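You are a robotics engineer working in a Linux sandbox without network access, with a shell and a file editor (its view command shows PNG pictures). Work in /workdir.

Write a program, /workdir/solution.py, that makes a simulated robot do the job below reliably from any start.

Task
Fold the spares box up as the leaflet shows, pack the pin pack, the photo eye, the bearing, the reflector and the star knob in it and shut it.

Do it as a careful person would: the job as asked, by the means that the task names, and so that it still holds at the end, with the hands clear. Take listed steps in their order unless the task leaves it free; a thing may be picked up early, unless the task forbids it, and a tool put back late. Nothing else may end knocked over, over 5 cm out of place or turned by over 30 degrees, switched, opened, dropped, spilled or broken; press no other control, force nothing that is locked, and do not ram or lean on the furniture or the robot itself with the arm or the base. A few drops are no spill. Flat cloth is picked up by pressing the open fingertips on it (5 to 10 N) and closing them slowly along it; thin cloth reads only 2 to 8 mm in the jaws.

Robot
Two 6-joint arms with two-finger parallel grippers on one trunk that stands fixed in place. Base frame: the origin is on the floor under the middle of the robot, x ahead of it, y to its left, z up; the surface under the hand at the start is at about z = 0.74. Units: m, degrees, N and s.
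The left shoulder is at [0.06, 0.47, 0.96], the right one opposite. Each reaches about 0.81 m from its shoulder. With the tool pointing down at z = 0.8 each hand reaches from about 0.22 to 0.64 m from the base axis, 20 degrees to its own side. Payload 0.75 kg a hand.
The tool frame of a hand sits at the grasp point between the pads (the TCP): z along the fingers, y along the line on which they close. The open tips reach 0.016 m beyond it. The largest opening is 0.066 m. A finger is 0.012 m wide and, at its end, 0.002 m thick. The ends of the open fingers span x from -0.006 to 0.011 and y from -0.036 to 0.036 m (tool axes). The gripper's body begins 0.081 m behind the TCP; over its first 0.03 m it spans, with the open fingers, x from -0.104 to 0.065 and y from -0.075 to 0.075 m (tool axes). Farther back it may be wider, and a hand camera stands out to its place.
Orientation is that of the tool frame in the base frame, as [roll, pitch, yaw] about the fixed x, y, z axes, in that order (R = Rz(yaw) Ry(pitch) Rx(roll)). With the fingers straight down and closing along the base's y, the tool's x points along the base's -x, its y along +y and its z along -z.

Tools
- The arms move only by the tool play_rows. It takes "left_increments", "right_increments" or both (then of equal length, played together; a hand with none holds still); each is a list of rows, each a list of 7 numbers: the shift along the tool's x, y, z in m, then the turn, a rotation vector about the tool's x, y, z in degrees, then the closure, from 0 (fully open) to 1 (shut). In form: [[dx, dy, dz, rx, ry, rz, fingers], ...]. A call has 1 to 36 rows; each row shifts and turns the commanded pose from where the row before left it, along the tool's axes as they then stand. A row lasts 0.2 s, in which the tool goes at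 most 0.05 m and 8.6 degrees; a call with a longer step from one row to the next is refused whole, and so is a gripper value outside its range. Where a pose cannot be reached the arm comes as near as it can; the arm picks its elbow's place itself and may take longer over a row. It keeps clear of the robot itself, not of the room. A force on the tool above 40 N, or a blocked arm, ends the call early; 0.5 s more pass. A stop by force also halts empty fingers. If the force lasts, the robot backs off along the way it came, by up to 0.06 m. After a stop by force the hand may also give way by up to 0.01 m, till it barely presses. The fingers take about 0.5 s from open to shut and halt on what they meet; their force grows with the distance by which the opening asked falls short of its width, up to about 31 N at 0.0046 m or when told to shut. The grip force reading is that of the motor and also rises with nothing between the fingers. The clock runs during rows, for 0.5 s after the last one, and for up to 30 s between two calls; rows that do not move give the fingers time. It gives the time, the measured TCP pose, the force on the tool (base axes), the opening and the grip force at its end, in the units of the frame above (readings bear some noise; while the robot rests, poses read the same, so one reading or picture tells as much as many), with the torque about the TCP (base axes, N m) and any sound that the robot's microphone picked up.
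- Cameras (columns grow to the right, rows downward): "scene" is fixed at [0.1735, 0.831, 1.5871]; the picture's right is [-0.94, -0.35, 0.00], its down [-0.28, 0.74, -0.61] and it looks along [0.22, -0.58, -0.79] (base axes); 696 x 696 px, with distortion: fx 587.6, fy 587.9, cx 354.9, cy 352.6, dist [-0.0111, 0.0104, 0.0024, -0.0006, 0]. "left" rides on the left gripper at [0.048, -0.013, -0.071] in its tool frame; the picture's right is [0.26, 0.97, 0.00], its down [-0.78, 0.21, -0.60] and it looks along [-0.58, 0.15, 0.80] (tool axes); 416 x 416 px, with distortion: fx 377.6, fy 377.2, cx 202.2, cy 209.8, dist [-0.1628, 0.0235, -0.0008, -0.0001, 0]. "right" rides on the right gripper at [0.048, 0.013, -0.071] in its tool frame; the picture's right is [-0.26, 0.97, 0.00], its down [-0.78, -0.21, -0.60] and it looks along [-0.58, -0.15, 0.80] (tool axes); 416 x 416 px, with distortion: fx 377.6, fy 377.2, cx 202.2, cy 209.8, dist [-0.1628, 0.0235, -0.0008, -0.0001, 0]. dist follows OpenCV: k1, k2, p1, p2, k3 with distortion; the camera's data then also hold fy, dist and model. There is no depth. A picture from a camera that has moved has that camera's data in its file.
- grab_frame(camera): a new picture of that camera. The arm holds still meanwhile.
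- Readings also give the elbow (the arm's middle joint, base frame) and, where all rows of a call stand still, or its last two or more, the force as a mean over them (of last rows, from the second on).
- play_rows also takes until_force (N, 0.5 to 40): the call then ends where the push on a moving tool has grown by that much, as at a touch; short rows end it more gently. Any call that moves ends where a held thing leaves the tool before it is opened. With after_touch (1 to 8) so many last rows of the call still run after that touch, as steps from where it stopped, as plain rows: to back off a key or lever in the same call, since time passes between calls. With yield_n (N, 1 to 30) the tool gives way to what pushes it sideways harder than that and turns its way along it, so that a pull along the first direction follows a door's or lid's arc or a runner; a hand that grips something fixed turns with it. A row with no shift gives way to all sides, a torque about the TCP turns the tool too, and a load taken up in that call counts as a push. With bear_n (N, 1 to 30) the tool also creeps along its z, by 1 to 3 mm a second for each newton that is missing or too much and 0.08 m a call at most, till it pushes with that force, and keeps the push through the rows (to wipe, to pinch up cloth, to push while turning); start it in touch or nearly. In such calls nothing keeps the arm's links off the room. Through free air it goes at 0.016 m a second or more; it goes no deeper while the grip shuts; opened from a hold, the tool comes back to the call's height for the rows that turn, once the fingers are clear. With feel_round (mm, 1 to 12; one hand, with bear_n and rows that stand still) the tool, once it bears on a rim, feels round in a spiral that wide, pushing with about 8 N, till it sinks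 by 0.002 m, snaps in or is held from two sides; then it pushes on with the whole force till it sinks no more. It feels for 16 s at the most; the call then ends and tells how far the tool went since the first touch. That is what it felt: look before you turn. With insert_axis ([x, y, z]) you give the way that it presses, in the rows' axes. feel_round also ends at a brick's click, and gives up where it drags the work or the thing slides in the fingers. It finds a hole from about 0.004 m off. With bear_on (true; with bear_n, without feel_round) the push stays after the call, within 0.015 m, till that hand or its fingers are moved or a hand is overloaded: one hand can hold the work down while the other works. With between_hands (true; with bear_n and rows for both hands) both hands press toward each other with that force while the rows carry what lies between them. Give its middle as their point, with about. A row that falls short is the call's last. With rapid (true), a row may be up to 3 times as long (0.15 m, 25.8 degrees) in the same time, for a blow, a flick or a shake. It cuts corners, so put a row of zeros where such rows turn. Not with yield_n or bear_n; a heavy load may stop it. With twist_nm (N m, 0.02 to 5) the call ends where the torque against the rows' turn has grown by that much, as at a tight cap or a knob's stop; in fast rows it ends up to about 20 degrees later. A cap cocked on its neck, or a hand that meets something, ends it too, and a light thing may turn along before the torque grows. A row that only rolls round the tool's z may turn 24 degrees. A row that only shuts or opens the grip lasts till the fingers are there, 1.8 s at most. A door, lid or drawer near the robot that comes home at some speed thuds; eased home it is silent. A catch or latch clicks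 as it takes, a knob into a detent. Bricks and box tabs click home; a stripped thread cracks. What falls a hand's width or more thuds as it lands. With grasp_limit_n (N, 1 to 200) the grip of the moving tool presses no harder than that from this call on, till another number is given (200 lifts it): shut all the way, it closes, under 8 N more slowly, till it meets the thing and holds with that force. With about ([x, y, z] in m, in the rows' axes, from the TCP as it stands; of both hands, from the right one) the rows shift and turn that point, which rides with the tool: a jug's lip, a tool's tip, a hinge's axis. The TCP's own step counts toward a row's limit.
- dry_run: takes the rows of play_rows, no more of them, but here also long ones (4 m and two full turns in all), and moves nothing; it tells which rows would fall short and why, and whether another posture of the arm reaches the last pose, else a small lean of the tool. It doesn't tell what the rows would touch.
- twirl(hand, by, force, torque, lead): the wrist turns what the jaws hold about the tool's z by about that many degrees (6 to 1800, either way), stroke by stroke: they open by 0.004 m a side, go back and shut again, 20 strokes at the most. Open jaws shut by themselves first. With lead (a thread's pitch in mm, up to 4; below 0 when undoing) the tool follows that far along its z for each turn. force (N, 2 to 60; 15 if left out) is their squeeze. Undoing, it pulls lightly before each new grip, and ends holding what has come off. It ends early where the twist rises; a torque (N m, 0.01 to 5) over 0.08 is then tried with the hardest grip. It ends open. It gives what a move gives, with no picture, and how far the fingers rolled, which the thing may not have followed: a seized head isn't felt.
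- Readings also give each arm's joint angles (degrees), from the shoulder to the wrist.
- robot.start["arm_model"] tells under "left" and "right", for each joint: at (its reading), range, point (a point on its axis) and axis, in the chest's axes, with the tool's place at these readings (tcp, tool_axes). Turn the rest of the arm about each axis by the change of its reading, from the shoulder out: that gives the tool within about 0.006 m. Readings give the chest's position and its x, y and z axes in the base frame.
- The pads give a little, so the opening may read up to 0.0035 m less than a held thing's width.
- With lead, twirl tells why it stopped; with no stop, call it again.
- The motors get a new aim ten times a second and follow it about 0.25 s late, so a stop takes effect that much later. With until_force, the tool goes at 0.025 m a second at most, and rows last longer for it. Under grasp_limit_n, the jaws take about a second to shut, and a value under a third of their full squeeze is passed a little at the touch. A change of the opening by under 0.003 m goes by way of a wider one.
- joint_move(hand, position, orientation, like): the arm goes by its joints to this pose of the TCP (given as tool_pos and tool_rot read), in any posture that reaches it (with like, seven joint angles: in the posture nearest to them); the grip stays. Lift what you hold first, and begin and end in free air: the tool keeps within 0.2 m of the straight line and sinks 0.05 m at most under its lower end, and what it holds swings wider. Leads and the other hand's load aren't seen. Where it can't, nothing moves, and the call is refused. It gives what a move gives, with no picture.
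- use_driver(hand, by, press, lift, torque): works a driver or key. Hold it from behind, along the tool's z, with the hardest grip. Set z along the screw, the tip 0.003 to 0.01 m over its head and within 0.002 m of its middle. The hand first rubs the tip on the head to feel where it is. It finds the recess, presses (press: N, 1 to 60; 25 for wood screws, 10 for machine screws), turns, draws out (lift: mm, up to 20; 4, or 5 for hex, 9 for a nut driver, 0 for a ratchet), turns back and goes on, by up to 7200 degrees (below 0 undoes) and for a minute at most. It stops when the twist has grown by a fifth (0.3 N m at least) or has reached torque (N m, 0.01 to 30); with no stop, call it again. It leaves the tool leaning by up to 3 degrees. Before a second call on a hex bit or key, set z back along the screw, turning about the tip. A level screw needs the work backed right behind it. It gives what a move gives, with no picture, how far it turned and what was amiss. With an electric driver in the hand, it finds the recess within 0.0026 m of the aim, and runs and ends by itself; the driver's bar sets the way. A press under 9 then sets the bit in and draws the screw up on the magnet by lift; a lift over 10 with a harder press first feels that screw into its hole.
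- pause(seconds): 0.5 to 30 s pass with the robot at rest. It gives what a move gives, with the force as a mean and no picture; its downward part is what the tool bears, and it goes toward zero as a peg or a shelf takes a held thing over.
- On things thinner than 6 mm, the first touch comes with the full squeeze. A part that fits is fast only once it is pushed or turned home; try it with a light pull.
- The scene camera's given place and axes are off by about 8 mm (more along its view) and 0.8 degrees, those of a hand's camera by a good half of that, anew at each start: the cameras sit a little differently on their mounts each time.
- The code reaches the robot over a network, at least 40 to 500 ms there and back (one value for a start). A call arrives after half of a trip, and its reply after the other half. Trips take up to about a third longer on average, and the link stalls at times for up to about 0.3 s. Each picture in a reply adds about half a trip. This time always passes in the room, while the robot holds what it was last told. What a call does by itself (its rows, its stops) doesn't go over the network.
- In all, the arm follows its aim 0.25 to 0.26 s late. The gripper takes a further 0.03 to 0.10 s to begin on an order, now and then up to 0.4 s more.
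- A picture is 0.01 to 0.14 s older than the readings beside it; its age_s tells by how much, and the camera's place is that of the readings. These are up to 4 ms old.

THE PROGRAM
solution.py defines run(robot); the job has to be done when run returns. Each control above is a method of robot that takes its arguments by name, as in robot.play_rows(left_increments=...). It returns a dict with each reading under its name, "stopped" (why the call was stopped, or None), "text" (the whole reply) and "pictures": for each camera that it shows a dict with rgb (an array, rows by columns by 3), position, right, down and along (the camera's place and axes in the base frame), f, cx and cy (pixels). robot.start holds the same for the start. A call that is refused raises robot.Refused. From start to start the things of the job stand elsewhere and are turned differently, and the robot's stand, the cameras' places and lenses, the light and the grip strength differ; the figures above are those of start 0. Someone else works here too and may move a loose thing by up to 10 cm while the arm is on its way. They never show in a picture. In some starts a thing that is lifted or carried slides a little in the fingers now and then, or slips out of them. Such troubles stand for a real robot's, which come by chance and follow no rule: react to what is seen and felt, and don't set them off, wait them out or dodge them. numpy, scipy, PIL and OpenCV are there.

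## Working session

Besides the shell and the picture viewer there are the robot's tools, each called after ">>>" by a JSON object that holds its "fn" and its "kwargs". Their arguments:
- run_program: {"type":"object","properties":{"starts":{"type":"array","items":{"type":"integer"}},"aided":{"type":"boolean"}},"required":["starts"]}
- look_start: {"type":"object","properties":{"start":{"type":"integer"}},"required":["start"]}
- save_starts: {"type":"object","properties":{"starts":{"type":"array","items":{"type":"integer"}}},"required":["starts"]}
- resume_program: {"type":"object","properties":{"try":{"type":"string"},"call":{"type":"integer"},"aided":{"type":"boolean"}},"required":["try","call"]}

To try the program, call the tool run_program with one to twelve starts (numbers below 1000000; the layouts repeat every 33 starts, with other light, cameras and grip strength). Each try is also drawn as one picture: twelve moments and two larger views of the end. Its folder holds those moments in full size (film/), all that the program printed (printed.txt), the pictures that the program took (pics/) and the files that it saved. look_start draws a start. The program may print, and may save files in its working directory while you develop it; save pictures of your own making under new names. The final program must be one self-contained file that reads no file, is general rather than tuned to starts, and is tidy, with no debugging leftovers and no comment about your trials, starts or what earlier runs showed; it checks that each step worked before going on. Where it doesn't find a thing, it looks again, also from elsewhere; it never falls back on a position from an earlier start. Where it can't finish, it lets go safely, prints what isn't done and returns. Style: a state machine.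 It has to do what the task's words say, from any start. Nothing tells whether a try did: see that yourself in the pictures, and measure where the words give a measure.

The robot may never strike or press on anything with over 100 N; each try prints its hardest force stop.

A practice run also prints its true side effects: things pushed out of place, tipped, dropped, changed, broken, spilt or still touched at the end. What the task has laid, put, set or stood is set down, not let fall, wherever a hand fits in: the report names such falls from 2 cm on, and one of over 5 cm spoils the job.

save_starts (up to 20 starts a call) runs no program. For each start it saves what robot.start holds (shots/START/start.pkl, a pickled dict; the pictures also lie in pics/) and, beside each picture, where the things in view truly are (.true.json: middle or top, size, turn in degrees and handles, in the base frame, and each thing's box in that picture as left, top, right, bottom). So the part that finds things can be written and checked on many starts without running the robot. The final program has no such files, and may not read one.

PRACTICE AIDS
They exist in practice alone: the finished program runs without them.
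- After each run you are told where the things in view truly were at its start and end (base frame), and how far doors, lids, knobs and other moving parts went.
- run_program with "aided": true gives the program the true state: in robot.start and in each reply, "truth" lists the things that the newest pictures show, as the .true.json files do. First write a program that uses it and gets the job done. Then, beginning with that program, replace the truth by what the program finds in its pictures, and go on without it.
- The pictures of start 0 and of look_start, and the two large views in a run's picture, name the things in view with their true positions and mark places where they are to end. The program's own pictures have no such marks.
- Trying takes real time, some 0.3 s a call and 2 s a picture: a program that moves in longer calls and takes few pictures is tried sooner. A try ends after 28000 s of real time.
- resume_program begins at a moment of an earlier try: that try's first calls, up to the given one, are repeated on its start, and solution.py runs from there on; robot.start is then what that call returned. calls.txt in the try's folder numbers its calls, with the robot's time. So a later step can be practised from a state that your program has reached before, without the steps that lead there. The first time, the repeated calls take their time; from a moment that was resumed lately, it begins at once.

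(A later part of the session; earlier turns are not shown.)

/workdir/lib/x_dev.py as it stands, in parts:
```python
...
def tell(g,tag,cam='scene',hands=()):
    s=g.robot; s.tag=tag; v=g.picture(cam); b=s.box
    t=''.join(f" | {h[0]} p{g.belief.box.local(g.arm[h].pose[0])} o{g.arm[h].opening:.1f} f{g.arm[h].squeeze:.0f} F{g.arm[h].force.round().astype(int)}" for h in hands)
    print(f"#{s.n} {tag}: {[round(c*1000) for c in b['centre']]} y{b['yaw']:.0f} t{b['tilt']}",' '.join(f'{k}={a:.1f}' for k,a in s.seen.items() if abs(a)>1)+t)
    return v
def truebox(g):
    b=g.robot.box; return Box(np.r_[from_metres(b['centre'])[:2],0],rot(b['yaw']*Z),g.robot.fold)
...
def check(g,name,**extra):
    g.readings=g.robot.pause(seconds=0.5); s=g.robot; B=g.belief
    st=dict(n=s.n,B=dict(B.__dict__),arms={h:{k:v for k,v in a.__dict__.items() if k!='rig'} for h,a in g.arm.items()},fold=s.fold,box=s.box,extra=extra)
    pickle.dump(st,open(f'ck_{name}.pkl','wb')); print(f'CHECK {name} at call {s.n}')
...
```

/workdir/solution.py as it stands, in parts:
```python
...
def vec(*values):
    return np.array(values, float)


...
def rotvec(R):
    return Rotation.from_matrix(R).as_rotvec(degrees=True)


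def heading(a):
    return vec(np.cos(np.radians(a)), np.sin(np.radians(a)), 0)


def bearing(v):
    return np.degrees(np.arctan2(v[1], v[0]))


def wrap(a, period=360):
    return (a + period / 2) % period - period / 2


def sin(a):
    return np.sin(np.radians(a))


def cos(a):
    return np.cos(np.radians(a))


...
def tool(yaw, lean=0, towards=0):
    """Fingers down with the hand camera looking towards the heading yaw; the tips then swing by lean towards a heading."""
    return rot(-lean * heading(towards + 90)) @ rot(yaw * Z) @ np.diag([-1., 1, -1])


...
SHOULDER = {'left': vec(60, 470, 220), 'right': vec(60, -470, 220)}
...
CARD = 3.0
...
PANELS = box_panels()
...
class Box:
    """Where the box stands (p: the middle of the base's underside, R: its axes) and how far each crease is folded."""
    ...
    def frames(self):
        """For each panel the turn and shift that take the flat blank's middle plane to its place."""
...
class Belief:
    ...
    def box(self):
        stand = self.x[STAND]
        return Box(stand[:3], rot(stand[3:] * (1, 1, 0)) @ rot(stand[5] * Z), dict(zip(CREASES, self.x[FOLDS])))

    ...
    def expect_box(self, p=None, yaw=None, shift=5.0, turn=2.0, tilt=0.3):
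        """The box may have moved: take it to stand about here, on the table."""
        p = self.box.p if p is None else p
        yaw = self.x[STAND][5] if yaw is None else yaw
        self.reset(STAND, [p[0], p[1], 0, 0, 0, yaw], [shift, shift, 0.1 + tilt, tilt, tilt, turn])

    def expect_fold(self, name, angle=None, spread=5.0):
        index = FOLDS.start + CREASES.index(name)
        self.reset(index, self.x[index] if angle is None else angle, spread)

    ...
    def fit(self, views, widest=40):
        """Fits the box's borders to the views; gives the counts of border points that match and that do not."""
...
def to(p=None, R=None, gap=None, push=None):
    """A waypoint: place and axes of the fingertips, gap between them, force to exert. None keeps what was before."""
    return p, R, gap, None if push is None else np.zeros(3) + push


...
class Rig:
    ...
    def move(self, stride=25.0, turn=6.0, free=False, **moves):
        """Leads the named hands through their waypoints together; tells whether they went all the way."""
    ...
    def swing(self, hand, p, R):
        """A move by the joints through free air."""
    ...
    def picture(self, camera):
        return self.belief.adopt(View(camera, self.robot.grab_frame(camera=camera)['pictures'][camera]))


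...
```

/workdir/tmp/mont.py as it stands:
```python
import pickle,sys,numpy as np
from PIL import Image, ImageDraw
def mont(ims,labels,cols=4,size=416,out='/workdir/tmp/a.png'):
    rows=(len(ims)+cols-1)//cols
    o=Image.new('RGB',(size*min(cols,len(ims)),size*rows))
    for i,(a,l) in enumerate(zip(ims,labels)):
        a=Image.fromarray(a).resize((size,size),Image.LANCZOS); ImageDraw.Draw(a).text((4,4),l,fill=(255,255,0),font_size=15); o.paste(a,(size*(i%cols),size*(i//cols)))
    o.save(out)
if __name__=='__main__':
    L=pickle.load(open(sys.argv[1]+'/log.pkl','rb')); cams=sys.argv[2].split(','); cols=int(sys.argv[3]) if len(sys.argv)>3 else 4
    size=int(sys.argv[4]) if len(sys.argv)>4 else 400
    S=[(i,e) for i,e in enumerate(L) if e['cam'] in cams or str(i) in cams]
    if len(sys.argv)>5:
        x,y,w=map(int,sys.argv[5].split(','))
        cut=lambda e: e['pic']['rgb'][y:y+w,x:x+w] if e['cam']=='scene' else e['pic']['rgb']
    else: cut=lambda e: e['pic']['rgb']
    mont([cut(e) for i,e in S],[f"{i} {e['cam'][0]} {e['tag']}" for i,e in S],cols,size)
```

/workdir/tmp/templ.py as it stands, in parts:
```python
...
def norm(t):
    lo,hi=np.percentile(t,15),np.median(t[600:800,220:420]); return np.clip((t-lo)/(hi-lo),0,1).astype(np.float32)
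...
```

View /workdir/start0/pics/000_scene.png

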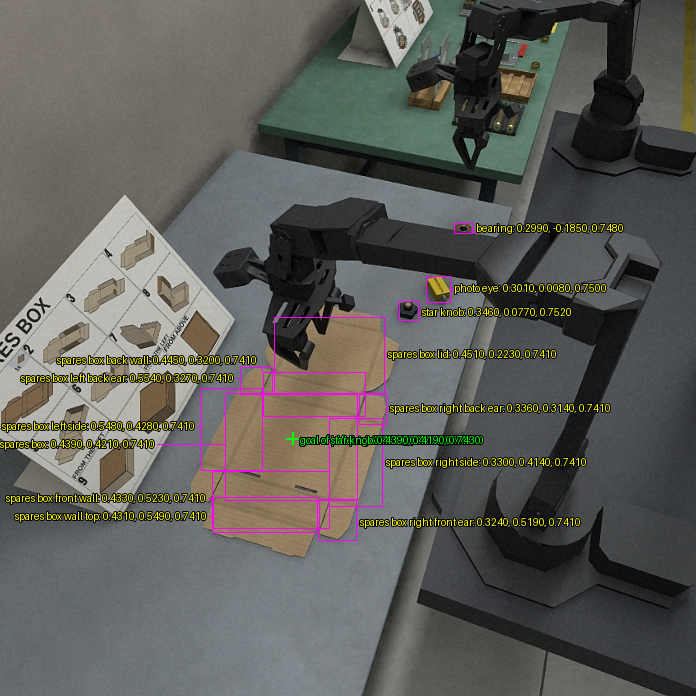

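View /workdir/tmp/a.png

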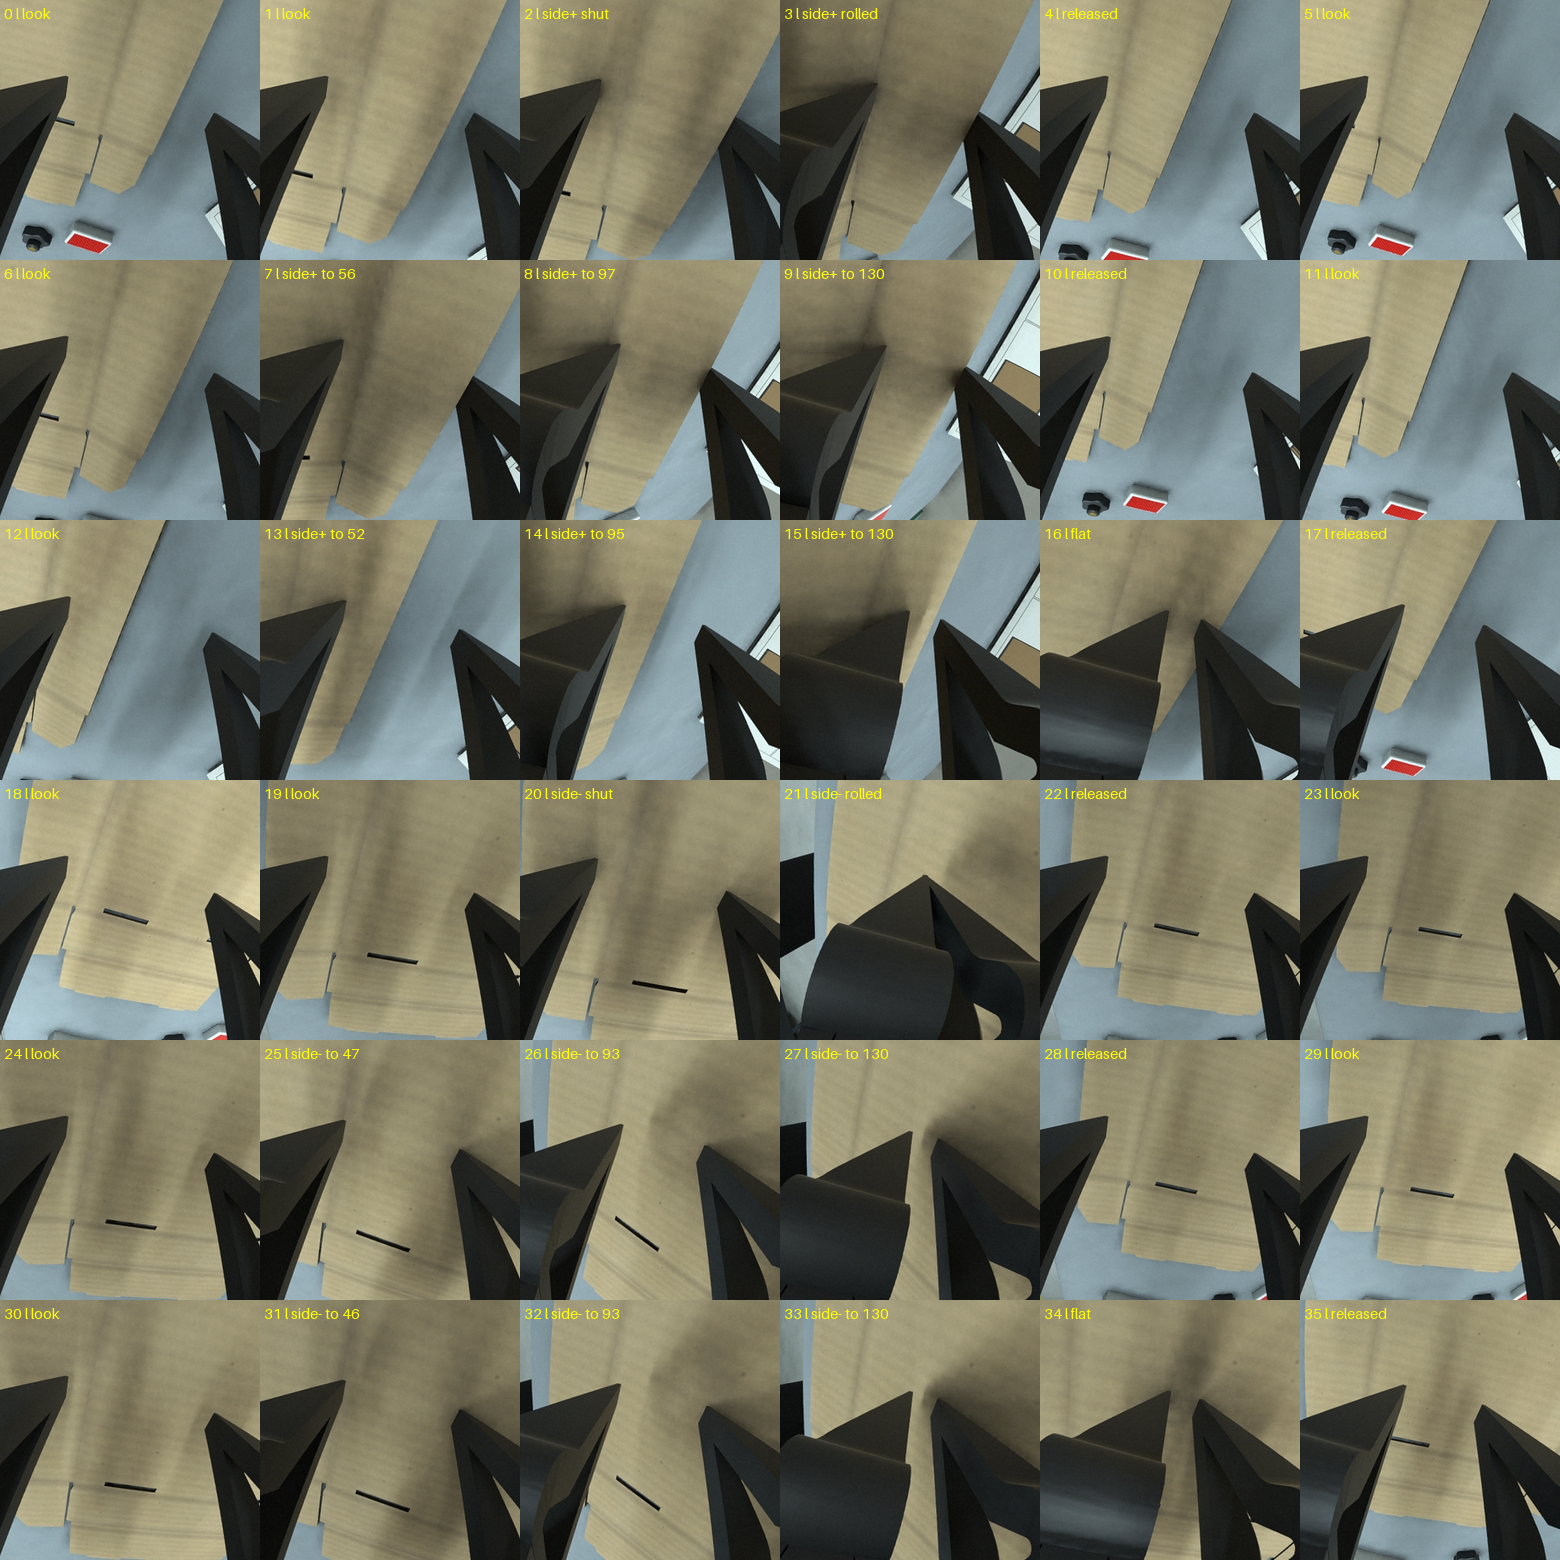

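```bash
cd /workdir; ls start0 start0/pics shots/12 shots/12/pics; cat shots/12/pics/000_scene.true.json | head -150; cat tmp/lay.py
```

```text
shots/12:
pics
start.pkl

shots/12/pics:
000_left.json
000_left.png
000_left.true.json
000_right.json
000_right.png
000_right.true.json
000_scene.json
000_scene.png
000_scene.true.json

start0:
pics

start0/pics:
000_left.json
000_left.png
000_right.json
000_right.png
000_scene.json
000_scene.png
{"time_s": 0.0, "things": [{"name": "spares box", "centre": [0.31, 0.341, 0.741], "size": [0.173, 0.158, 0.003], "yaw": 25.0, "tilt": 0, "foot_top_z": [0.74, 0.743], "box": [347, 348, 484, 430]}, {"name": "pin pack", "centre": [0.54, 0.111, 0.751], "size": [0.09, 0.028, 0.022], "yaw": -94.0, "tilt": 0, "foot_top_z": [0.74, 0.762], "box": [306, 250, 343, 288]}, {"name": "spares box inside", "top": [0.309, 0.343, 0.743], "size": [0.146, 0.121], "yaw": 25.0}, {"name": "photo eye", "centre": [0.587, -0.012, 0.75], "size": [0.058, 0.03, 0.02], "yaw": 10.0, "tilt": 0, "foot_top_z": [0.74, 0.76], "box": [312, 223, 344, 241]}, {"name": "bearing", "centre": [0.399, 0.002, 0.748], "size": [0.04, 0.04, 0.017], "yaw": -115.0, "tilt": 0, "foot_top_z": [0.74, 0.757], "box": [408, 245, 431, 264]}, {"name": "reflector", "centre": [0.364, 0.106, 0.748], "size": [0.05, 0.036, 0.016], "yaw": 176.0, "tilt": 0, "foot_top_z": [0.74, 0.756], "box": [404, 277, 439, 300]}, {"name": "star knob", "centre": [0.484, -0.111, 0.752], "size": [0.037, 0.038, 0.024], "yaw": -79.0, "tilt": 0, "foot_top_z": [0.74, 0.764], "box": [384, 210, 404, 227]}, {"name": "spares box right side", "centre": [0.408, 0.388, 0.741], "moves": "turns", "axis": [0.43, -0.9, 0.0], "pivot": [0.388, 0.378, 0.741], "now": 0.0, "shut_open": [90.0, 0.0], "box": [318, 354, 357, 430]}, {"name": "spares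 box right front ear", "centre": [0.453, 0.294, 0.741], "handles": [[0.459, 0.272, 0.741]], "moves": "turns", "axis": [-0.9, -0.43, 0.0], "pivot": [0.441, 0.32, 0.741], "now": -0.0, "shut_open": [90.0, 0.0], "box": [318, 331, 346, 356]}, {"name": "spares box inner wall", "centre": [0.376, 0.203, 0.741], "handles": [[0.382, 0.19, 0.741]], "moves": "turns", "axis": [-0.9, -0.43, 0.0], "pivot": [0.366, 0.223, 0.741], "now": 0.0, "shut_open": [90.0, 0.0], "box": [347, 311, 451, 332]}, {"name": "spares box right back ear", "centre": [0.365, 0.479, 0.741], "handles": [[0.353, 0.495, 0.741]], "moves": "turns", "axis": [0.9, 0.43, 0.0], "pivot": [0.376, 0.457, 0.741], "now": 0.0, "shut_open": [90.0, 0.0], "box": [324, 427, 357, 459]}, {"name": "spares box left front ear", "centre": [0.256, 0.2, 0.741], "handles": [[0.274, 0.184, 0.741]], "moves": "turns", "axis": [-0.9, -0.43, 0.0], "pivot": [0.243, 0.225, 0.741], "now": -0.0, "shut_open": [90.0, 0.0], "box": [454, 325, 487, 349]}, {"name": "spares box front wall", "centre": [0.354, 0.249, 0.741], "moves": "turns", "axis": [-0.9, -0.43, 0.0], "pivot": [0.344, 0.27, 0.741], "now": -0.0, "shut_open": [90.0, 0.0], "box": [344, 330, 460, 353]}, {"name": "spares box wall top", "centre": [0.365, 0.226, 0.741], "moves": "turns", "axis": [-0.9, -0.43, 0.0], "pivot": [0.363, 0.229, 0.741], "now": -0.0, "shut_open": [90.0, 0.0], "box": [347, 327, 452, 335]}, {"name": "spares box back wall", "centre": [0.266, 0.433, 0.741], "moves": "turns", "axis": [0.9, 0.43, 0.0], "pivot": [0.276, 0.412, 0.741], "now": -0.0, "shut_open": [90.0, 0.0], "box": [357, 422, 489, 456]}, {"name": "leaflet", "centre": [0.706, 0.372, 0.873], "size": [0.42, 0.193, 0.265], "yaw": -98.0, "tilt": 0, "foot_top_z": [0.74, 1.005], "box": [-4, 121, 288, 448]}]}exec(open('/workdir/tmp/ld.py').read())
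import json
W=260; out=np.full((W*4+0,W*9*3//4+10,3),255,np.uint8); S=0.25
LS=[]
for s in range(33):
    T={}
    for f in glob.glob(f'shots/{s}/pics/*.true.json'):
        for t in json.load(open(f))['things']: T[t['name']]=t
    ox,oy=(s%9)*195,(s//9)*W
    px=lambda p:(int(ox+(p[0]-150)*S),int(oy+(680-p[1])*S))
    cv2.rectangle(out,px((220,680)),px((900,-350)),(200,200,200),1); cv2.putText(out,str(s),(ox+20,oy+14),0,.45,(0,0,0))
    for h in HANDS: 
        for a in np.arange(-90,90,3):
            p=SHOULDER[h]+590*heading(a)
            if p[0]>150 and -350<p[1]<680: cv2.circle(out,px(p),0,(0,150,0),-1)
    b=T['spares box']; box=Box(from_metres(b['centre']),rot(b['yaw']*Z))
    for n,o in SHEETS: cv2.polylines(out,[np.array([px(box.at(*p)) for p in o])],True,(190,120,40),1)
    for n,t in T.items():
        if n.startswith('spares'): continue
        c=from_metres(t.get('centre') or t.get('top')); sz=np.array(t['size'])*500; R=rot(t['yaw']*Z)
        cv2.polylines(out,[np.array([px(c+R@vec(a*sz[0],d*sz[1],0)) for a,d in((1,1),(1,-1),(-1,-1),(-1,1))])],True,(0,0,255) if n=='leaflet' else (255,0,0),1)
        if n=='leaflet': LS.append((s,*c[:2].round(),t['yaw']))
print([tuple(map(int,l)) for l in LS])
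Image.fromarray(out).save('tmp/a.png')
```

```bash
cd /workdir; python tmp/lay.py; python - <<'E'
import json,glob
for s in range(33):
    for f in glob.glob(f'/workdir/shots/{s}/pics/*scene.true.json'):
        for t in json.load(open(f))['things']:
            if t['name']=='spares box': print(s,[round(c*1000) for c in t['centre'][:2]],t['yaw'],end=' | ')
E
```

```text
[(12, 706, 372, -98)]
0 [439, 421] -176.0 | 1 [429, 360] 48.0 | 2 [368, 387] -2.0 | 3 [397, 282] -20.0 | 4 [376, 266] -20.0 | 5 [390, 252] -12.0 | 6 [335, 202] 12.0 | 7 [463, 306] 20.0 | 8 [416, 326] -1.0 | 9 [413, 278] 33.0 | 10 [405, 284] 56.0 | 11 [340, 233] 7.0 | 12 [310, 341] 25.0 | 13 [393, 298] -36.0 | 14 [414, 350] -4.0 | 15 [363, 205] -5.0 | 16 [387, 267] 26.0 | 17 [481, 377] -18.0 | 18 [406, 321] 34.0 | 19 [475, 309] 49.0 | 20 [351, 315] 158.0 | 21 [440, 325] -1.0 | 22 [456, 224] 2.0 | 23 [423, 61] -30.0 | 24 [425, 226] 3.0 | 25 [329, 401] 3.0 | 26 [337, 229] -8.0 | 27 [402, 381] -30.0 | 28 [353, 171] 12.0 | 29 [501, 313] -14.0 | 30 [333, 295] 10.0 | 31 [409, 270] -12.0 | 32 [408, 334] -16.0 | 
```

View /workdir/tmp/a.png

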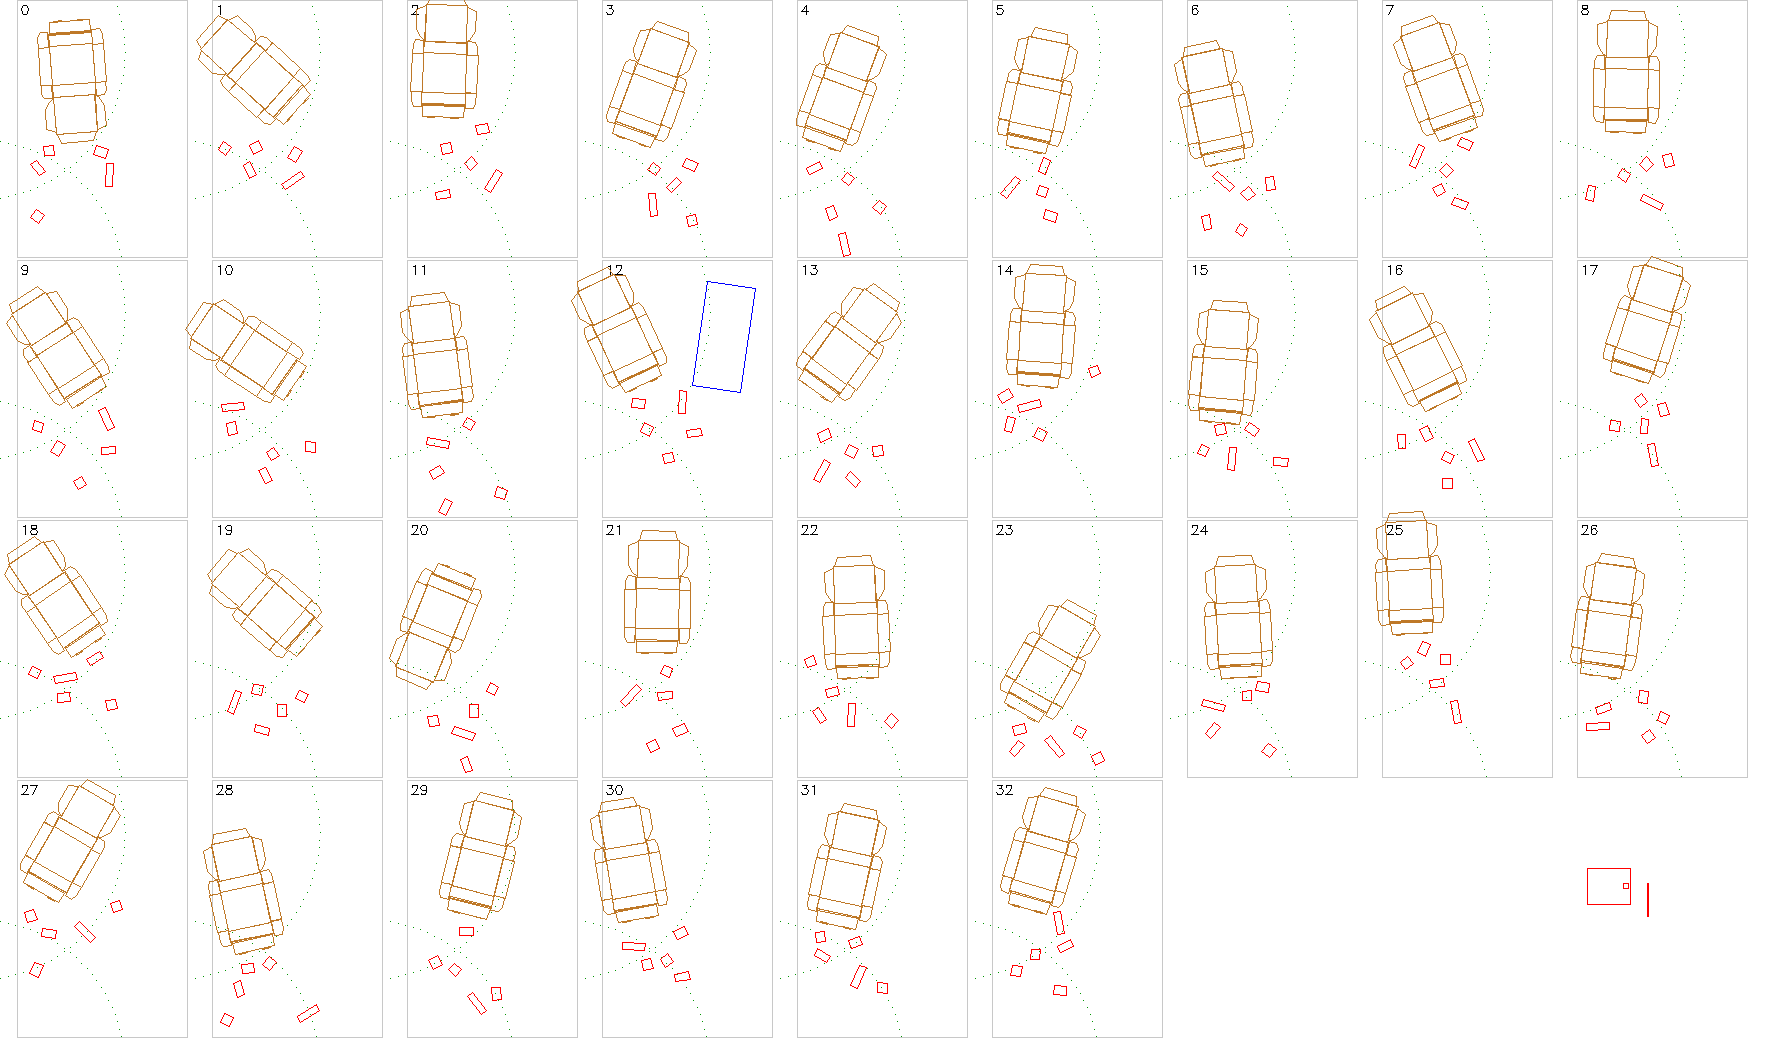

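```bash
cd /workdir; cat > lib/f_fold.py <<'E'


# ---------------------------------------------------------------- folding a flap that lies on the table, with one hand

class Crease:
    """The upright plane across a crease whose parent panel lies on the table: u points outwards, z up.

    The inner finger stands on the parent and the outer finger works the flap. Roll swings the tips outwards.
    """

    def __init__(self, box, hand, name, along):
        parent, at, out, outline = PANELS[name]
        self.length = (np.subtract(outline, at) @ out).max()
        R, t = box.frames()[parent]
        self.origin = (t + R @ (vec(*at, 0) + along * vec(-out[1], out[0], 0))) * (1, 1, 0)
        self.heading = bearing(R @ vec(*out, 0))
        facing = bearing(self.origin - SHOULDER[hand])
        self.side = 1 if abs(wrap(self.heading - 90 - facing)) < 90 else -1

    def point(self, u, z):
        return self.origin + u * heading(self.heading) + z * Z

    def axes(self, roll):
        return tool(self.heading - 90 * self.side, roll, self.heading)

    def force(self, inwards, down):
        return -inwards * heading(self.heading) - down * Z

    def inner(self, u, z, roll, width, gap=None, push=None):
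        """The waypoint that puts the inner finger's tip at (u, z)."""
        tip = self.point(u + width / 2 * cos(roll), z + width / 2 * sin(roll))
        return to(tip, self.axes(roll), width if gap is None else gap, push)

    def outer(self, u, z, roll, width, push=None):
        return self.inner(u - width * cos(roll), z - width * sin(roll), roll, width, None, push)

    def skin(self, fold, radius=None):
        """(u, z) of the flap's outer face, at its edge or at a radius."""
        radius = self.length if radius is None else radius
        return vec(radius * cos(fold) + CARD / 2 * sin(fold), CARD / 2 + radius * sin(fold) - CARD / 2 * cos(fold))

    def contact(self, inside, fold, roll):
        """The gap at which the outer finger meets the flap, and how far above its tip the flap's edge then is."""
        u, z = self.skin(fold) + (inside, -CARD)
        width, depth = u * cos(roll) + z * sin(roll), z * cos(roll) - u * sin(roll)
        if fold - roll > 90:
            width = (inside * sin(fold) + CARD / 2) / sin(fold - roll)
        return width, depth

    def rolling(self, inside, fold, roll, rolls):
        """The folds that the flap passes when its edge sticks to the rolling outer finger."""
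        folds = np.arange(0.0, 135, 0.25)
        depth = self.contact(inside, fold, roll)[1]
        return [folds[np.argmin([abs(self.contact(inside, f, r)[1] - depth) for f in folds])] for r in rolls]
E
cat > dev/prim.py <<'E'
def look(g,*cams):
    B=g.belief; g.robot.tag='look'; vs=[g.picture(c) for c in cams]; t=truebox(g)
    B.expect_box(t.p,t.yaw,1,0.6)
    for k,a in g.robot.fold.items(): B.expect_fold(k,a,0.5)
    return B.fit(vs)
LEVEL=-2.8
def approach(g,h,name,along,inside,roll):
    a=g.arm[h]; fold=g.robot.fold[name]; c=Crease(g.belief.box,h,name,along); top=c.length*sin(min(fold,90))
    w=c.inner(-inside,top+50,roll,66)
    if np.linalg.norm(a.p-w[0])>60 or np.linalg.norm(rotvec(a.R.T@w[1]))>50: g.swing(h,*w[:2])
    g.move(**{h:[w]},free=True); look(g,h,'scene'); c=Crease(g.belief.box,h,name,along)
    g.move(**{h:[c.inner(-inside,top+10,roll,66)]},free=True); m=look(g,h)
    return Crease(g.belief.box,h,name,along)
def stroke(g,h,name,along,P=19,H=4,N=10.5,top=42):
    a=g.arm[h]; fold=g.robot.fold[name]; c=Crease(g.belief.box,h,name,along)
    r0=LEVEL if fold<8 else 0; inside=min(62-c.skin(fold)[0],42)
    c=approach(g,h,name,along,inside,r0)
    g.move(**{h:[c.inner(-inside,6,r0,66)]}); g.move(**{h:[c.inner(-inside,3,r0,66),to(push=-P*Z)]},stride=4)
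    w=c.contact(inside,fold,r0)[0]
    g.move(**{h:[c.inner(-inside,3,r0,w,w-9),to(),to(),to()]},grasp_limit_n=N); w0=a.opening; tell(g,f'{name} shut want {w:.1f}',h,[h])
    inside+=w0+1.5-w
    rs=np.linspace(r0,top,9)[1:]; fs=c.rolling(inside,fold,r0,rs); path=[]
    for f,r in zip(fs,rs):
        w=c.contact(inside,f,r)[0]; path.append(c.inner(-inside,3,r,w,min(w0-5,w-4),c.force(H*min(1,(r+3)/20),P)))
    g.move(**{h:path[:4]},turn=2); tell(g,f'want {fs[3]} gap {a.gap:.0f}',h,[h])
    g.move(**{h:path[4:]},turn=2); tell(g,f'want {fs[-1]} gap {a.gap:.0f}',h,[h])
    g.move(**{h:[c.inner(-inside,3,top-8,min(66,w+14),None,-P*Z),c.inner(-inside,3,10,66),c.inner(-inside,3,0,66,66,0),c.inner(-inside,70,0,66)]},free=True); tell(g,'released',h)
def flatten(g,h,name,along,P=17,hold=0,last=172):
    a=g.arm[h]; fold=g.robot.fold[name]; c=Crease(g.belief.box,h,name,along)
    inside=min(61-c.skin(fold)[0],c.length-3); c=approach(g,h,name,along,inside,0)
    g.move(**{h:[c.inner(-inside,6,0,66)]}); g.move(**{h:[c.inner(-inside,3,0,66),to(push=-P*Z)]},stride=4)
    fs=np.linspace(fold,135,10); rs=np.interp(fs,[fold,135],[0,44])
    path=[c.inner(-inside,3,r,min(66,c.contact(inside,f,r)[0]),None,c.force(5*min(1,r/20),P)) for f,r in zip(fs,rs)]
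    for k in (0,5):
        g.move(**{h:path[k:k+5]},turn=3,grasp_limit_n=200); tell(g,f'{name} to {fs[k+4]:.0f} gap {a.gap:.0f}',h,[h])
    w=a.gap; r=np.hypot(-inside+w*cos(44),1.5+w*sin(44)); print('r',r,'w',w)
    arc=lambda f,push: c.outer(*c.skin(f,r),np.interp(f,[135,172],[44,0]),w,push)
    g.move(**{h:[arc(f,c.force(np.interp(f,[135,172],[6,0]),P+2)) for f in np.linspace(135,last,6)[1:]]+[to(push=-24*Z)]},turn=4); tell(g,'flat',h,[h])
    if hold: g.readings=g.robot.pause(seconds=hold)
    g.move(**{h:[c.outer(*c.skin(f,r),0,w,0) for f in (160,140,120,100,85)]+[c.outer(12,70,0,w+20)]},stride=8,free=True)
    tell(g,'released',h)
E
cat > mk <<'E'
#!/bin/bash
cd /workdir; cat lib/[a-w]_*.py lib/x_dev.py dev/prim.py dev/$1 > solution.py
if [ -n "$2" ]; then echo "RESUME='$(base64 -w0 runs/$2.pkl)'" >> solution.py; else echo "RESUME=None" >> solution.py; fi
python -c "import ast;ast.parse(open('solution.py').read())"
E
cat > dev/e13.py <<'E'
def main(g):
    for name in ('side+','side-'):
        for k in range(5):
            if g.robot.fold[name]>52: break
            stroke(g,'left',name,0)
        flatten(g,'left',name,0); check(g,name)
E
./mk e13.py 026_start24/ck_cal; python - <<'E'
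exec(open('/workdir/tmp/ld.py').read())
b=Box((425,226,0),np.eye(3))
for n in ('side+','wing+'):
  c=Crease(b,'left',n,0)
  for f in (0,13,25,40):
    ins=min(62-c.skin(f)[0],42); r0=-2.8 if f<8 else 0; rs=np.linspace(r0,42,9)[1:]; fs=c.rolling(ins,f,r0,rs); print(n,f,ins,np.array(fs),np.array([c.contact(ins,a,r)[0] for a,r in zip(fs,rs)]))
E
```

```text
side+ 0 17.0 [ 7.8 15.5 23.  30.8 38.2 45.5 53.  60. ] [61.9 61.4 60.8 60.  58.9 57.7 56.3 54.9]
side+ 13 17.81592050314861 [20.2 27.8 35.  42.2 49.5 56.8 63.8 70.5] [61.5 60.7 59.7 58.6 57.3 55.7 54.2 52.5]
side+ 25 20.582222190739706 [32.8 40.8 48.8 56.5 64.5 72.2 80.  87.5] [61.  59.6 58.  56.2 54.1 51.8 49.4 46.9]
side+ 40 26.56381864511618 [ 49.2  58.8  68.5  78.5  89.2 100.2 113.  134. ] [59.7 56.9 53.6 49.7 44.9 39.6 32.5 20.6]
wing+ 0 25.5 [ 9.5 19.  28.5 37.8 47.2 56.2 65.5 74.2] [61.8 61.2 60.1 58.7 56.8 54.7 52.3 49.6]
wing+ 13 26.09806605382311 [22.  31.2 40.2 49.2 58.2 67.2 76.2 85. ] [61.2 60.1 58.5 56.7 54.5 52.  49.1 46.1]
wing+ 25 28.285838380551226 [ 34.8  44.5  54.5  64.8  75.   85.5  96.2 107.5] [60.5 58.6 56.2 53.3 49.9 46.  41.6 36.5]
wing+ 40 33.075196411627495 [ 51.5  63.8  76.8 134.5 118.5 123.8 129.  134.2] [59.1 55.3 50.4 27.4 30.6 29.  27.2 25.2]
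```

>>> {"fn": "resume_program", "kwargs": {"try": "026_start24", "call": 8, "aided": true}}

```text
start 24: the program ran to its end; ended at 188 s after 154 calls; force stops 0; side effects: none; picture: runs/028_start24/film.png
truly, at the start (base frame, m): spares box middle [0.425, 0.226, 0.741], turned 3.0 degrees; pin pack middle [0.324, -0.062, 0.751], turned 164.0 degrees; spares box inside top [0.425, 0.228, 0.743], turned 3.0 degrees; photo eye middle [0.321, -0.162, 0.75], turned -130.0 degrees; bearing middle [0.546, -0.243, 0.748], turned 52.0 degrees; reflector middle [0.521, 0.012, 0.748], turned 169.0 degrees; star knob middle [0.459, -0.023, 0.752], turned 1.0 degrees; spares box left side middle [0.316, 0.221, 0.741], turned to 0.0 degrees (shut 90.0, open 0.0); spares box left front ear middle [0.32, 0.117, 0.741], turned to -0.0 degrees (shut 90.0, open 0.0); spares box front wall middle [0.429, 0.124, 0.741], turned to -0.0 degrees (shut 90.0, open 0.0); spares box wall top middle [0.43, 0.099, 0.741], turned to -0.0 degrees (shut 90.0, open 0.0); spares box left back ear middle [0.311, 0.322, 0.741], turned to 0.0 degrees (shut 90.0, open 0.0); spares box back wall middle [0.42, 0.328, 0.741], turned to -0.0 degrees (shut 90.0, open 0.0); spares box inner wall middle [0.432, 0.073, 0.741], turned to 0.0 degrees (shut 90.0, open 0.0); spares box right side middle [0.534, 0.231, 0.741], turned to 0.0 degrees (shut 90.0, open 0.0); spares box right front ear middle [0.538, 0.127, 0.741], turned to -0.0 degrees (shut 90.0, open 0.0)
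truly, at the end (base frame, m): spares box middle [0.415, 0.223, 0.741], turned 5.0 degrees; pin pack middle [0.324, -0.062, 0.751], turned 164.0 degrees; spares box inside top [0.415, 0.224, 0.743], turned 5.0 degrees; photo eye middle [0.321, -0.162, 0.75], turned -130.0 degrees; bearing middle [0.546, -0.243, 0.748], turned 52.0 degrees; reflector middle [0.521, 0.012, 0.748], turned 169.0 degrees; star knob middle [0.459, -0.023, 0.752], turned 1.0 degrees; spares box left side middle [0.323, 0.215, 0.763], turned to 74.5 degrees (shut 90.0, open 0.0); spares box left back ear middle [0.314, 0.316, 0.763], turned to -1.3 degrees (shut 90.0, open 0.0); spares box left front ear middle [0.33, 0.111, 0.763], turned to -1.3 degrees (shut 90.0, open 0.0); spares box back wall middle [0.407, 0.324, 0.742], turned to 0.2 degrees (shut 90.0, open 0.0); spares box front wall middle [0.423, 0.121, 0.742], turned to 0.3 degrees (shut 90.0, open 0.0); spares box wall top middle [0.425, 0.095, 0.742], turned to -0.0 degrees (shut 90.0, open 0.0); spares box inner wall middle [0.427, 0.07, 0.742], turned to -0.0 degrees (shut 90.0, open 0.0); spares box left lid wing middle [0.3, 0.415, 0.742], turned to 0.0 degrees (shut 90.0, open 0.0); spares box right side middle [0.52, 0.231, 0.753], turned to 31.4 degrees (shut 90.0, open 0.0)
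truly, parts that move: spares box left side turns from 90 (shut) to 0 (open) degrees: 0 at the start, 0 to 140.4 on the way, 74.5 at the end; spares box left front ear turns from 90 (shut) to 0 (open) degrees: -0 at the start, -11.1 to 0.3 on the way, -1.3 at the end; spares box front wall turns from 90 (shut) to 0 (open) degrees: -0 at the start, -0 to 0.5 on the way, 0.3 at the end; spares box wall top turns from 90 (shut) to 0 (open) degrees: -0 at the start, -0.1 to -0 on the way, -0 at the end; spares box left back ear turns from 90 (shut) to 0 (open) degrees: 0 at the start, -11 to 0.3 on the way, -1.3 at the end; spares box back wall turns from 90 (shut) to 0 (open) degrees: -0 at the start, -0 to 1 on the way, 0.2 at the end; spares box inner wall turns from 90 (shut) to 0 (open) degrees: 0 at the start, 0 to 0 on the way, -0 at the end; spares box right side turns from 90 (shut) to 0 (open) degrees: 0 at the start, 0 to 67.2 on the way, 31.4 at the end
0: [418, 224, 741] y5 t0 side+=16.5 | l p[98.1 -0.5  3.6] o58.7 f10 F[ 8 -3 14]
#80 want 44.5 gap 53: [414, 225, 741] y5 t0 side+=36.4 | l p[93.7 -0.1 14. ] o54.1 f6 F[ 6  0 14]
#82 want 72.25 gap 47: [414, 224, 741] y5 t0 side+=20.9 | l p[86.9 -0.6 21. ] o48.8 f0 F[ 1  6 22]
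#84 released: [413, 224, 741] y5 t0 side+=20.9
#93 side+ to 72 gap 46: [402, 225, 741] y5 t0 side+=42.2 | l p[89.1  1.4 12.2] o47.1 f3 F[10 -3 13]
#95 side+ to 135 gap 15: [394, 224, 741] y5 t0 side+=67.2 | l p[80.3  1.3 21.8] o33.0 f33 F[-2  8 36]
r 14.070947064505441 w 14.531144682134302
#97 flat: [377, 224, 742] y4 t0 side+=31.6 | l p[75.7  0.9 12.8] o23.0 f26 F[ 8 -2 31]
#99 released: [380, 223, 742] y3 t0 side+=32.3
CHECK side+ at call 100
#110 side- shut want 62.1: [379, 224, 741] y3 t0 side+=32.2 | l p[-101.5   -0.4    2. ] o62.1 f8 F[-5  2 26]
#112 want 31.5 gap 57: [379, 223, 741] y3 t0 side-=30.9 side+=32.2 | l p[-98.4  -0.7  13.8] o59.7 f6 F[-13   6  27]
#114 want 61.75 gap 52: [380, 223, 741] y3 t0 side-=61.6 side+=32.2 | l p[-89.7  -0.5  22.7] o53.6 f8 F[-12   4  26]
#116 released: [382, 224, 741] y3 t0 side-=27.1 side+=31.9
#125 side- shut want 62.0: [382, 224, 741] y3 t0 side-=27.8 side+=31.9 | l p[-95.6   1.4   3.4] o60.2 f9 F[-6  4 23]
#127 want 59.0 gap 51: [382, 224, 741] y3 t0 side-=60.4 side+=31.9 | l p[-90.1   1.3  12.9] o53.0 f4 F[-11   5  26]
#129 want 90.75 gap 41: [382, 223, 741] y3 t0 side-=94.5 side+=31.9 | l p[-80.2   0.9  17.9] o41.0 f0 F[-13   4  26]
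#131 released: [384, 223, 742] y3 t0 side-=46.3 side+=31.7
#140 side- shut want 62.0: [383, 223, 741] y3 t0 side-=53.1 side+=31.7 | l p[-86.   -0.2   3.5] o53.4 f2 F[-2  3 18]
#142 want 84.25 gap 38: [383, 223, 741] y3 t0 side-=92.6 side+=31.7 | l p[-77.1  -0.4  10.2] o37.7 f0 F[-6  4 19]
#144 want 134.0 gap 14: [382, 223, 741] y3 t0 side-=140.4 back ear-=-11.0 front ear-=-11.1 side+=31.7 | l p[-66.8  -0.5   9.8] o16.2 f8 F[-8  3 24]
#146 released: [381, 222, 741] y3 t0 side-=72.2 side+=31.6
#155 side- to 100 gap 48: [382, 221, 741] y3 t0 side-=96.7 side+=31.6 | l p[-65.9  -0.4  11.6] o46.1 f0 F[-12   5  24]
#157 side- to 135 gap 31: [384, 220, 741] y3 t0 side-=130.9 side+=31.6 | l p[-55.8  -0.9  14.3] o28.7 f0 F[-14   5  26]
r 30.322886183157088 w 31.20323721399896
#159 flat: [402, 222, 741] y3 t0 side-=92.8 back ear-=-1.3 front ear-=-1.3 side+=31.4 | l p[-49.9   1.2   3.6] o32.6 f4 F[-4  0 29]
#161 released: [415, 223, 741] y5 t0 side-=74.5 back ear-=-1.3 front ear-=-1.3 side+=31.4
CHECK side- at call 162
```

```bash
cd /workdir; head -24 runs/028_start24/printed.txt; python - <<'E'
import pickle
L=pickle.load(open('/workdir/runs/028_start24/log.pkl','rb'))
print(','.join(str(i) for i,e in enumerate(L) if e['tag']!='look'))
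E
python tmp/mont.py runs/028_start24 3,4,5,6,10,11,12,13,38,39,40,41,52,53,54,55,59,60,61,62,66,67,68,69 4 330
```

```text
#18 side+ shut want 62.1: [426, 226, 741] y3 t0  | l p[102.9   1.    2.4] o55.8 f9 F[ 8 -2 12]
#20 want 28.25 gap 51: [425, 226, 741] y3 t0 side+=26.7 | l p[99.4  1.  13.2] o53.0 f6 F[10 -3 14]
#22 want 55.5 gap 48: [426, 225, 741] y3 t0 side+=8.0 | l p[90.4  0.7 19.1] o45.6 f0 F[-3  6 26]
#24 released: [426, 225, 741] y3 t0 side+=8.0
#33 side+ shut want 62.0: [426, 225, 741] y3 t0 side+=8.5 | l p[99.2 -0.6  3.7] o59.8 f9 F[ 9 -4 13]
#35 want 36.5 gap 55: [423, 226, 741] y4 t0 side+=35.3 | l p[94.2  0.2 14.2] o55.8 f1 F[10 -4 13]
#37 want 64.0 gap 50: [424, 225, 741] y4 t0 side+=13.4 | l p[86.  -0.5 21.3] o51.2 f0 F[-4  5 26]
#39 released: [424, 225, 741] y4 t0 side+=13.4
#48 side+ shut want 62.0: [425, 225, 741] y4 t0 side+=14.2 | l p[99.3 -0.3  3.9] o59.2 f9 F[ 6 -2 12]
#50 want 42.0 gap 53: [418, 225, 741] y4 t0 side+=14.4 | l p[91.  -0.1 14. ] o55.9 f0 F[ 5 -1 16]
#52 want 69.75 gap 48: [419, 225, 741] y4 t0 side+=14.4 | l p[84.1 -0.2 21. ] o50.7 f0 F[-6  6 32]
#54 released: [420, 225, 741] y4 t0 side+=14.4
#63 side+ shut want 62.0: [420, 225, 741] y4 t0 side+=14.8 | l p[98.2 -1.3  4. ] o60.2 f8 F[ 8 -4 13]
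#65 want 43.75 gap 54: [417, 224, 741] y4 t0 side+=15.8 | l p[92.3 -0.3 13.9] o52.5 f0 F[ 8 -2 17]
#67 want 72.0 gap 48: [418, 224, 741] y5 t0 side+=15.8 | l p[84.5 -0.3 20. ] o46.2 f0 F[-3  4 27]
#69 released: [418, 224, 741] y5 t0 side+=15.8
#78 side+ shut want 62.0: [418, 224, 741] y5 t0 side+=16.5 | l p[98.1 -0.5  3.6] o58.7 f10 F[ 8 -3 14]
#80 want 44.5 gap 53: [414, 225, 741] y5 t0 side+=36.4 | l p[93.7 -0.1 14. ] o54.1 f6 F[ 6  0 14]
#82 want 72.25 gap 47: [414, 224, 741] y5 t0 side+=20.9 | l p[86.9 -0.6 21. ] o48.8 f0 F[ 1  6 22]
#84 released: [413, 224, 741] y5 t0 side+=20.9
#93 side+ to 72 gap 46: [402, 225, 741] y5 t0 side+=42.2 | l p[89.1  1.4 12.2] o47.1 f3 F[10 -3 13]
#95 side+ to 135 gap 15: [394, 224, 741] y5 t0 side+=67.2 | l p[80.3  1.3 21.8] o33.0 f33 F[-2  8 36]
r 14.070947064505441 w 14.531144682134302
#97 flat: [377, 224, 742] y4 t0 side+=31.6 | l p[75.7  0.9 12.8] o23.0 f26 F[ 8 -2 31]
3,4,5,6,10,11,12,13,17,18,19,20,24,25,26,27,31,32,33,34,38,39,40,41,45,46,47,48,52,53,54,55,59,60,61,62,66,67,68,69
```

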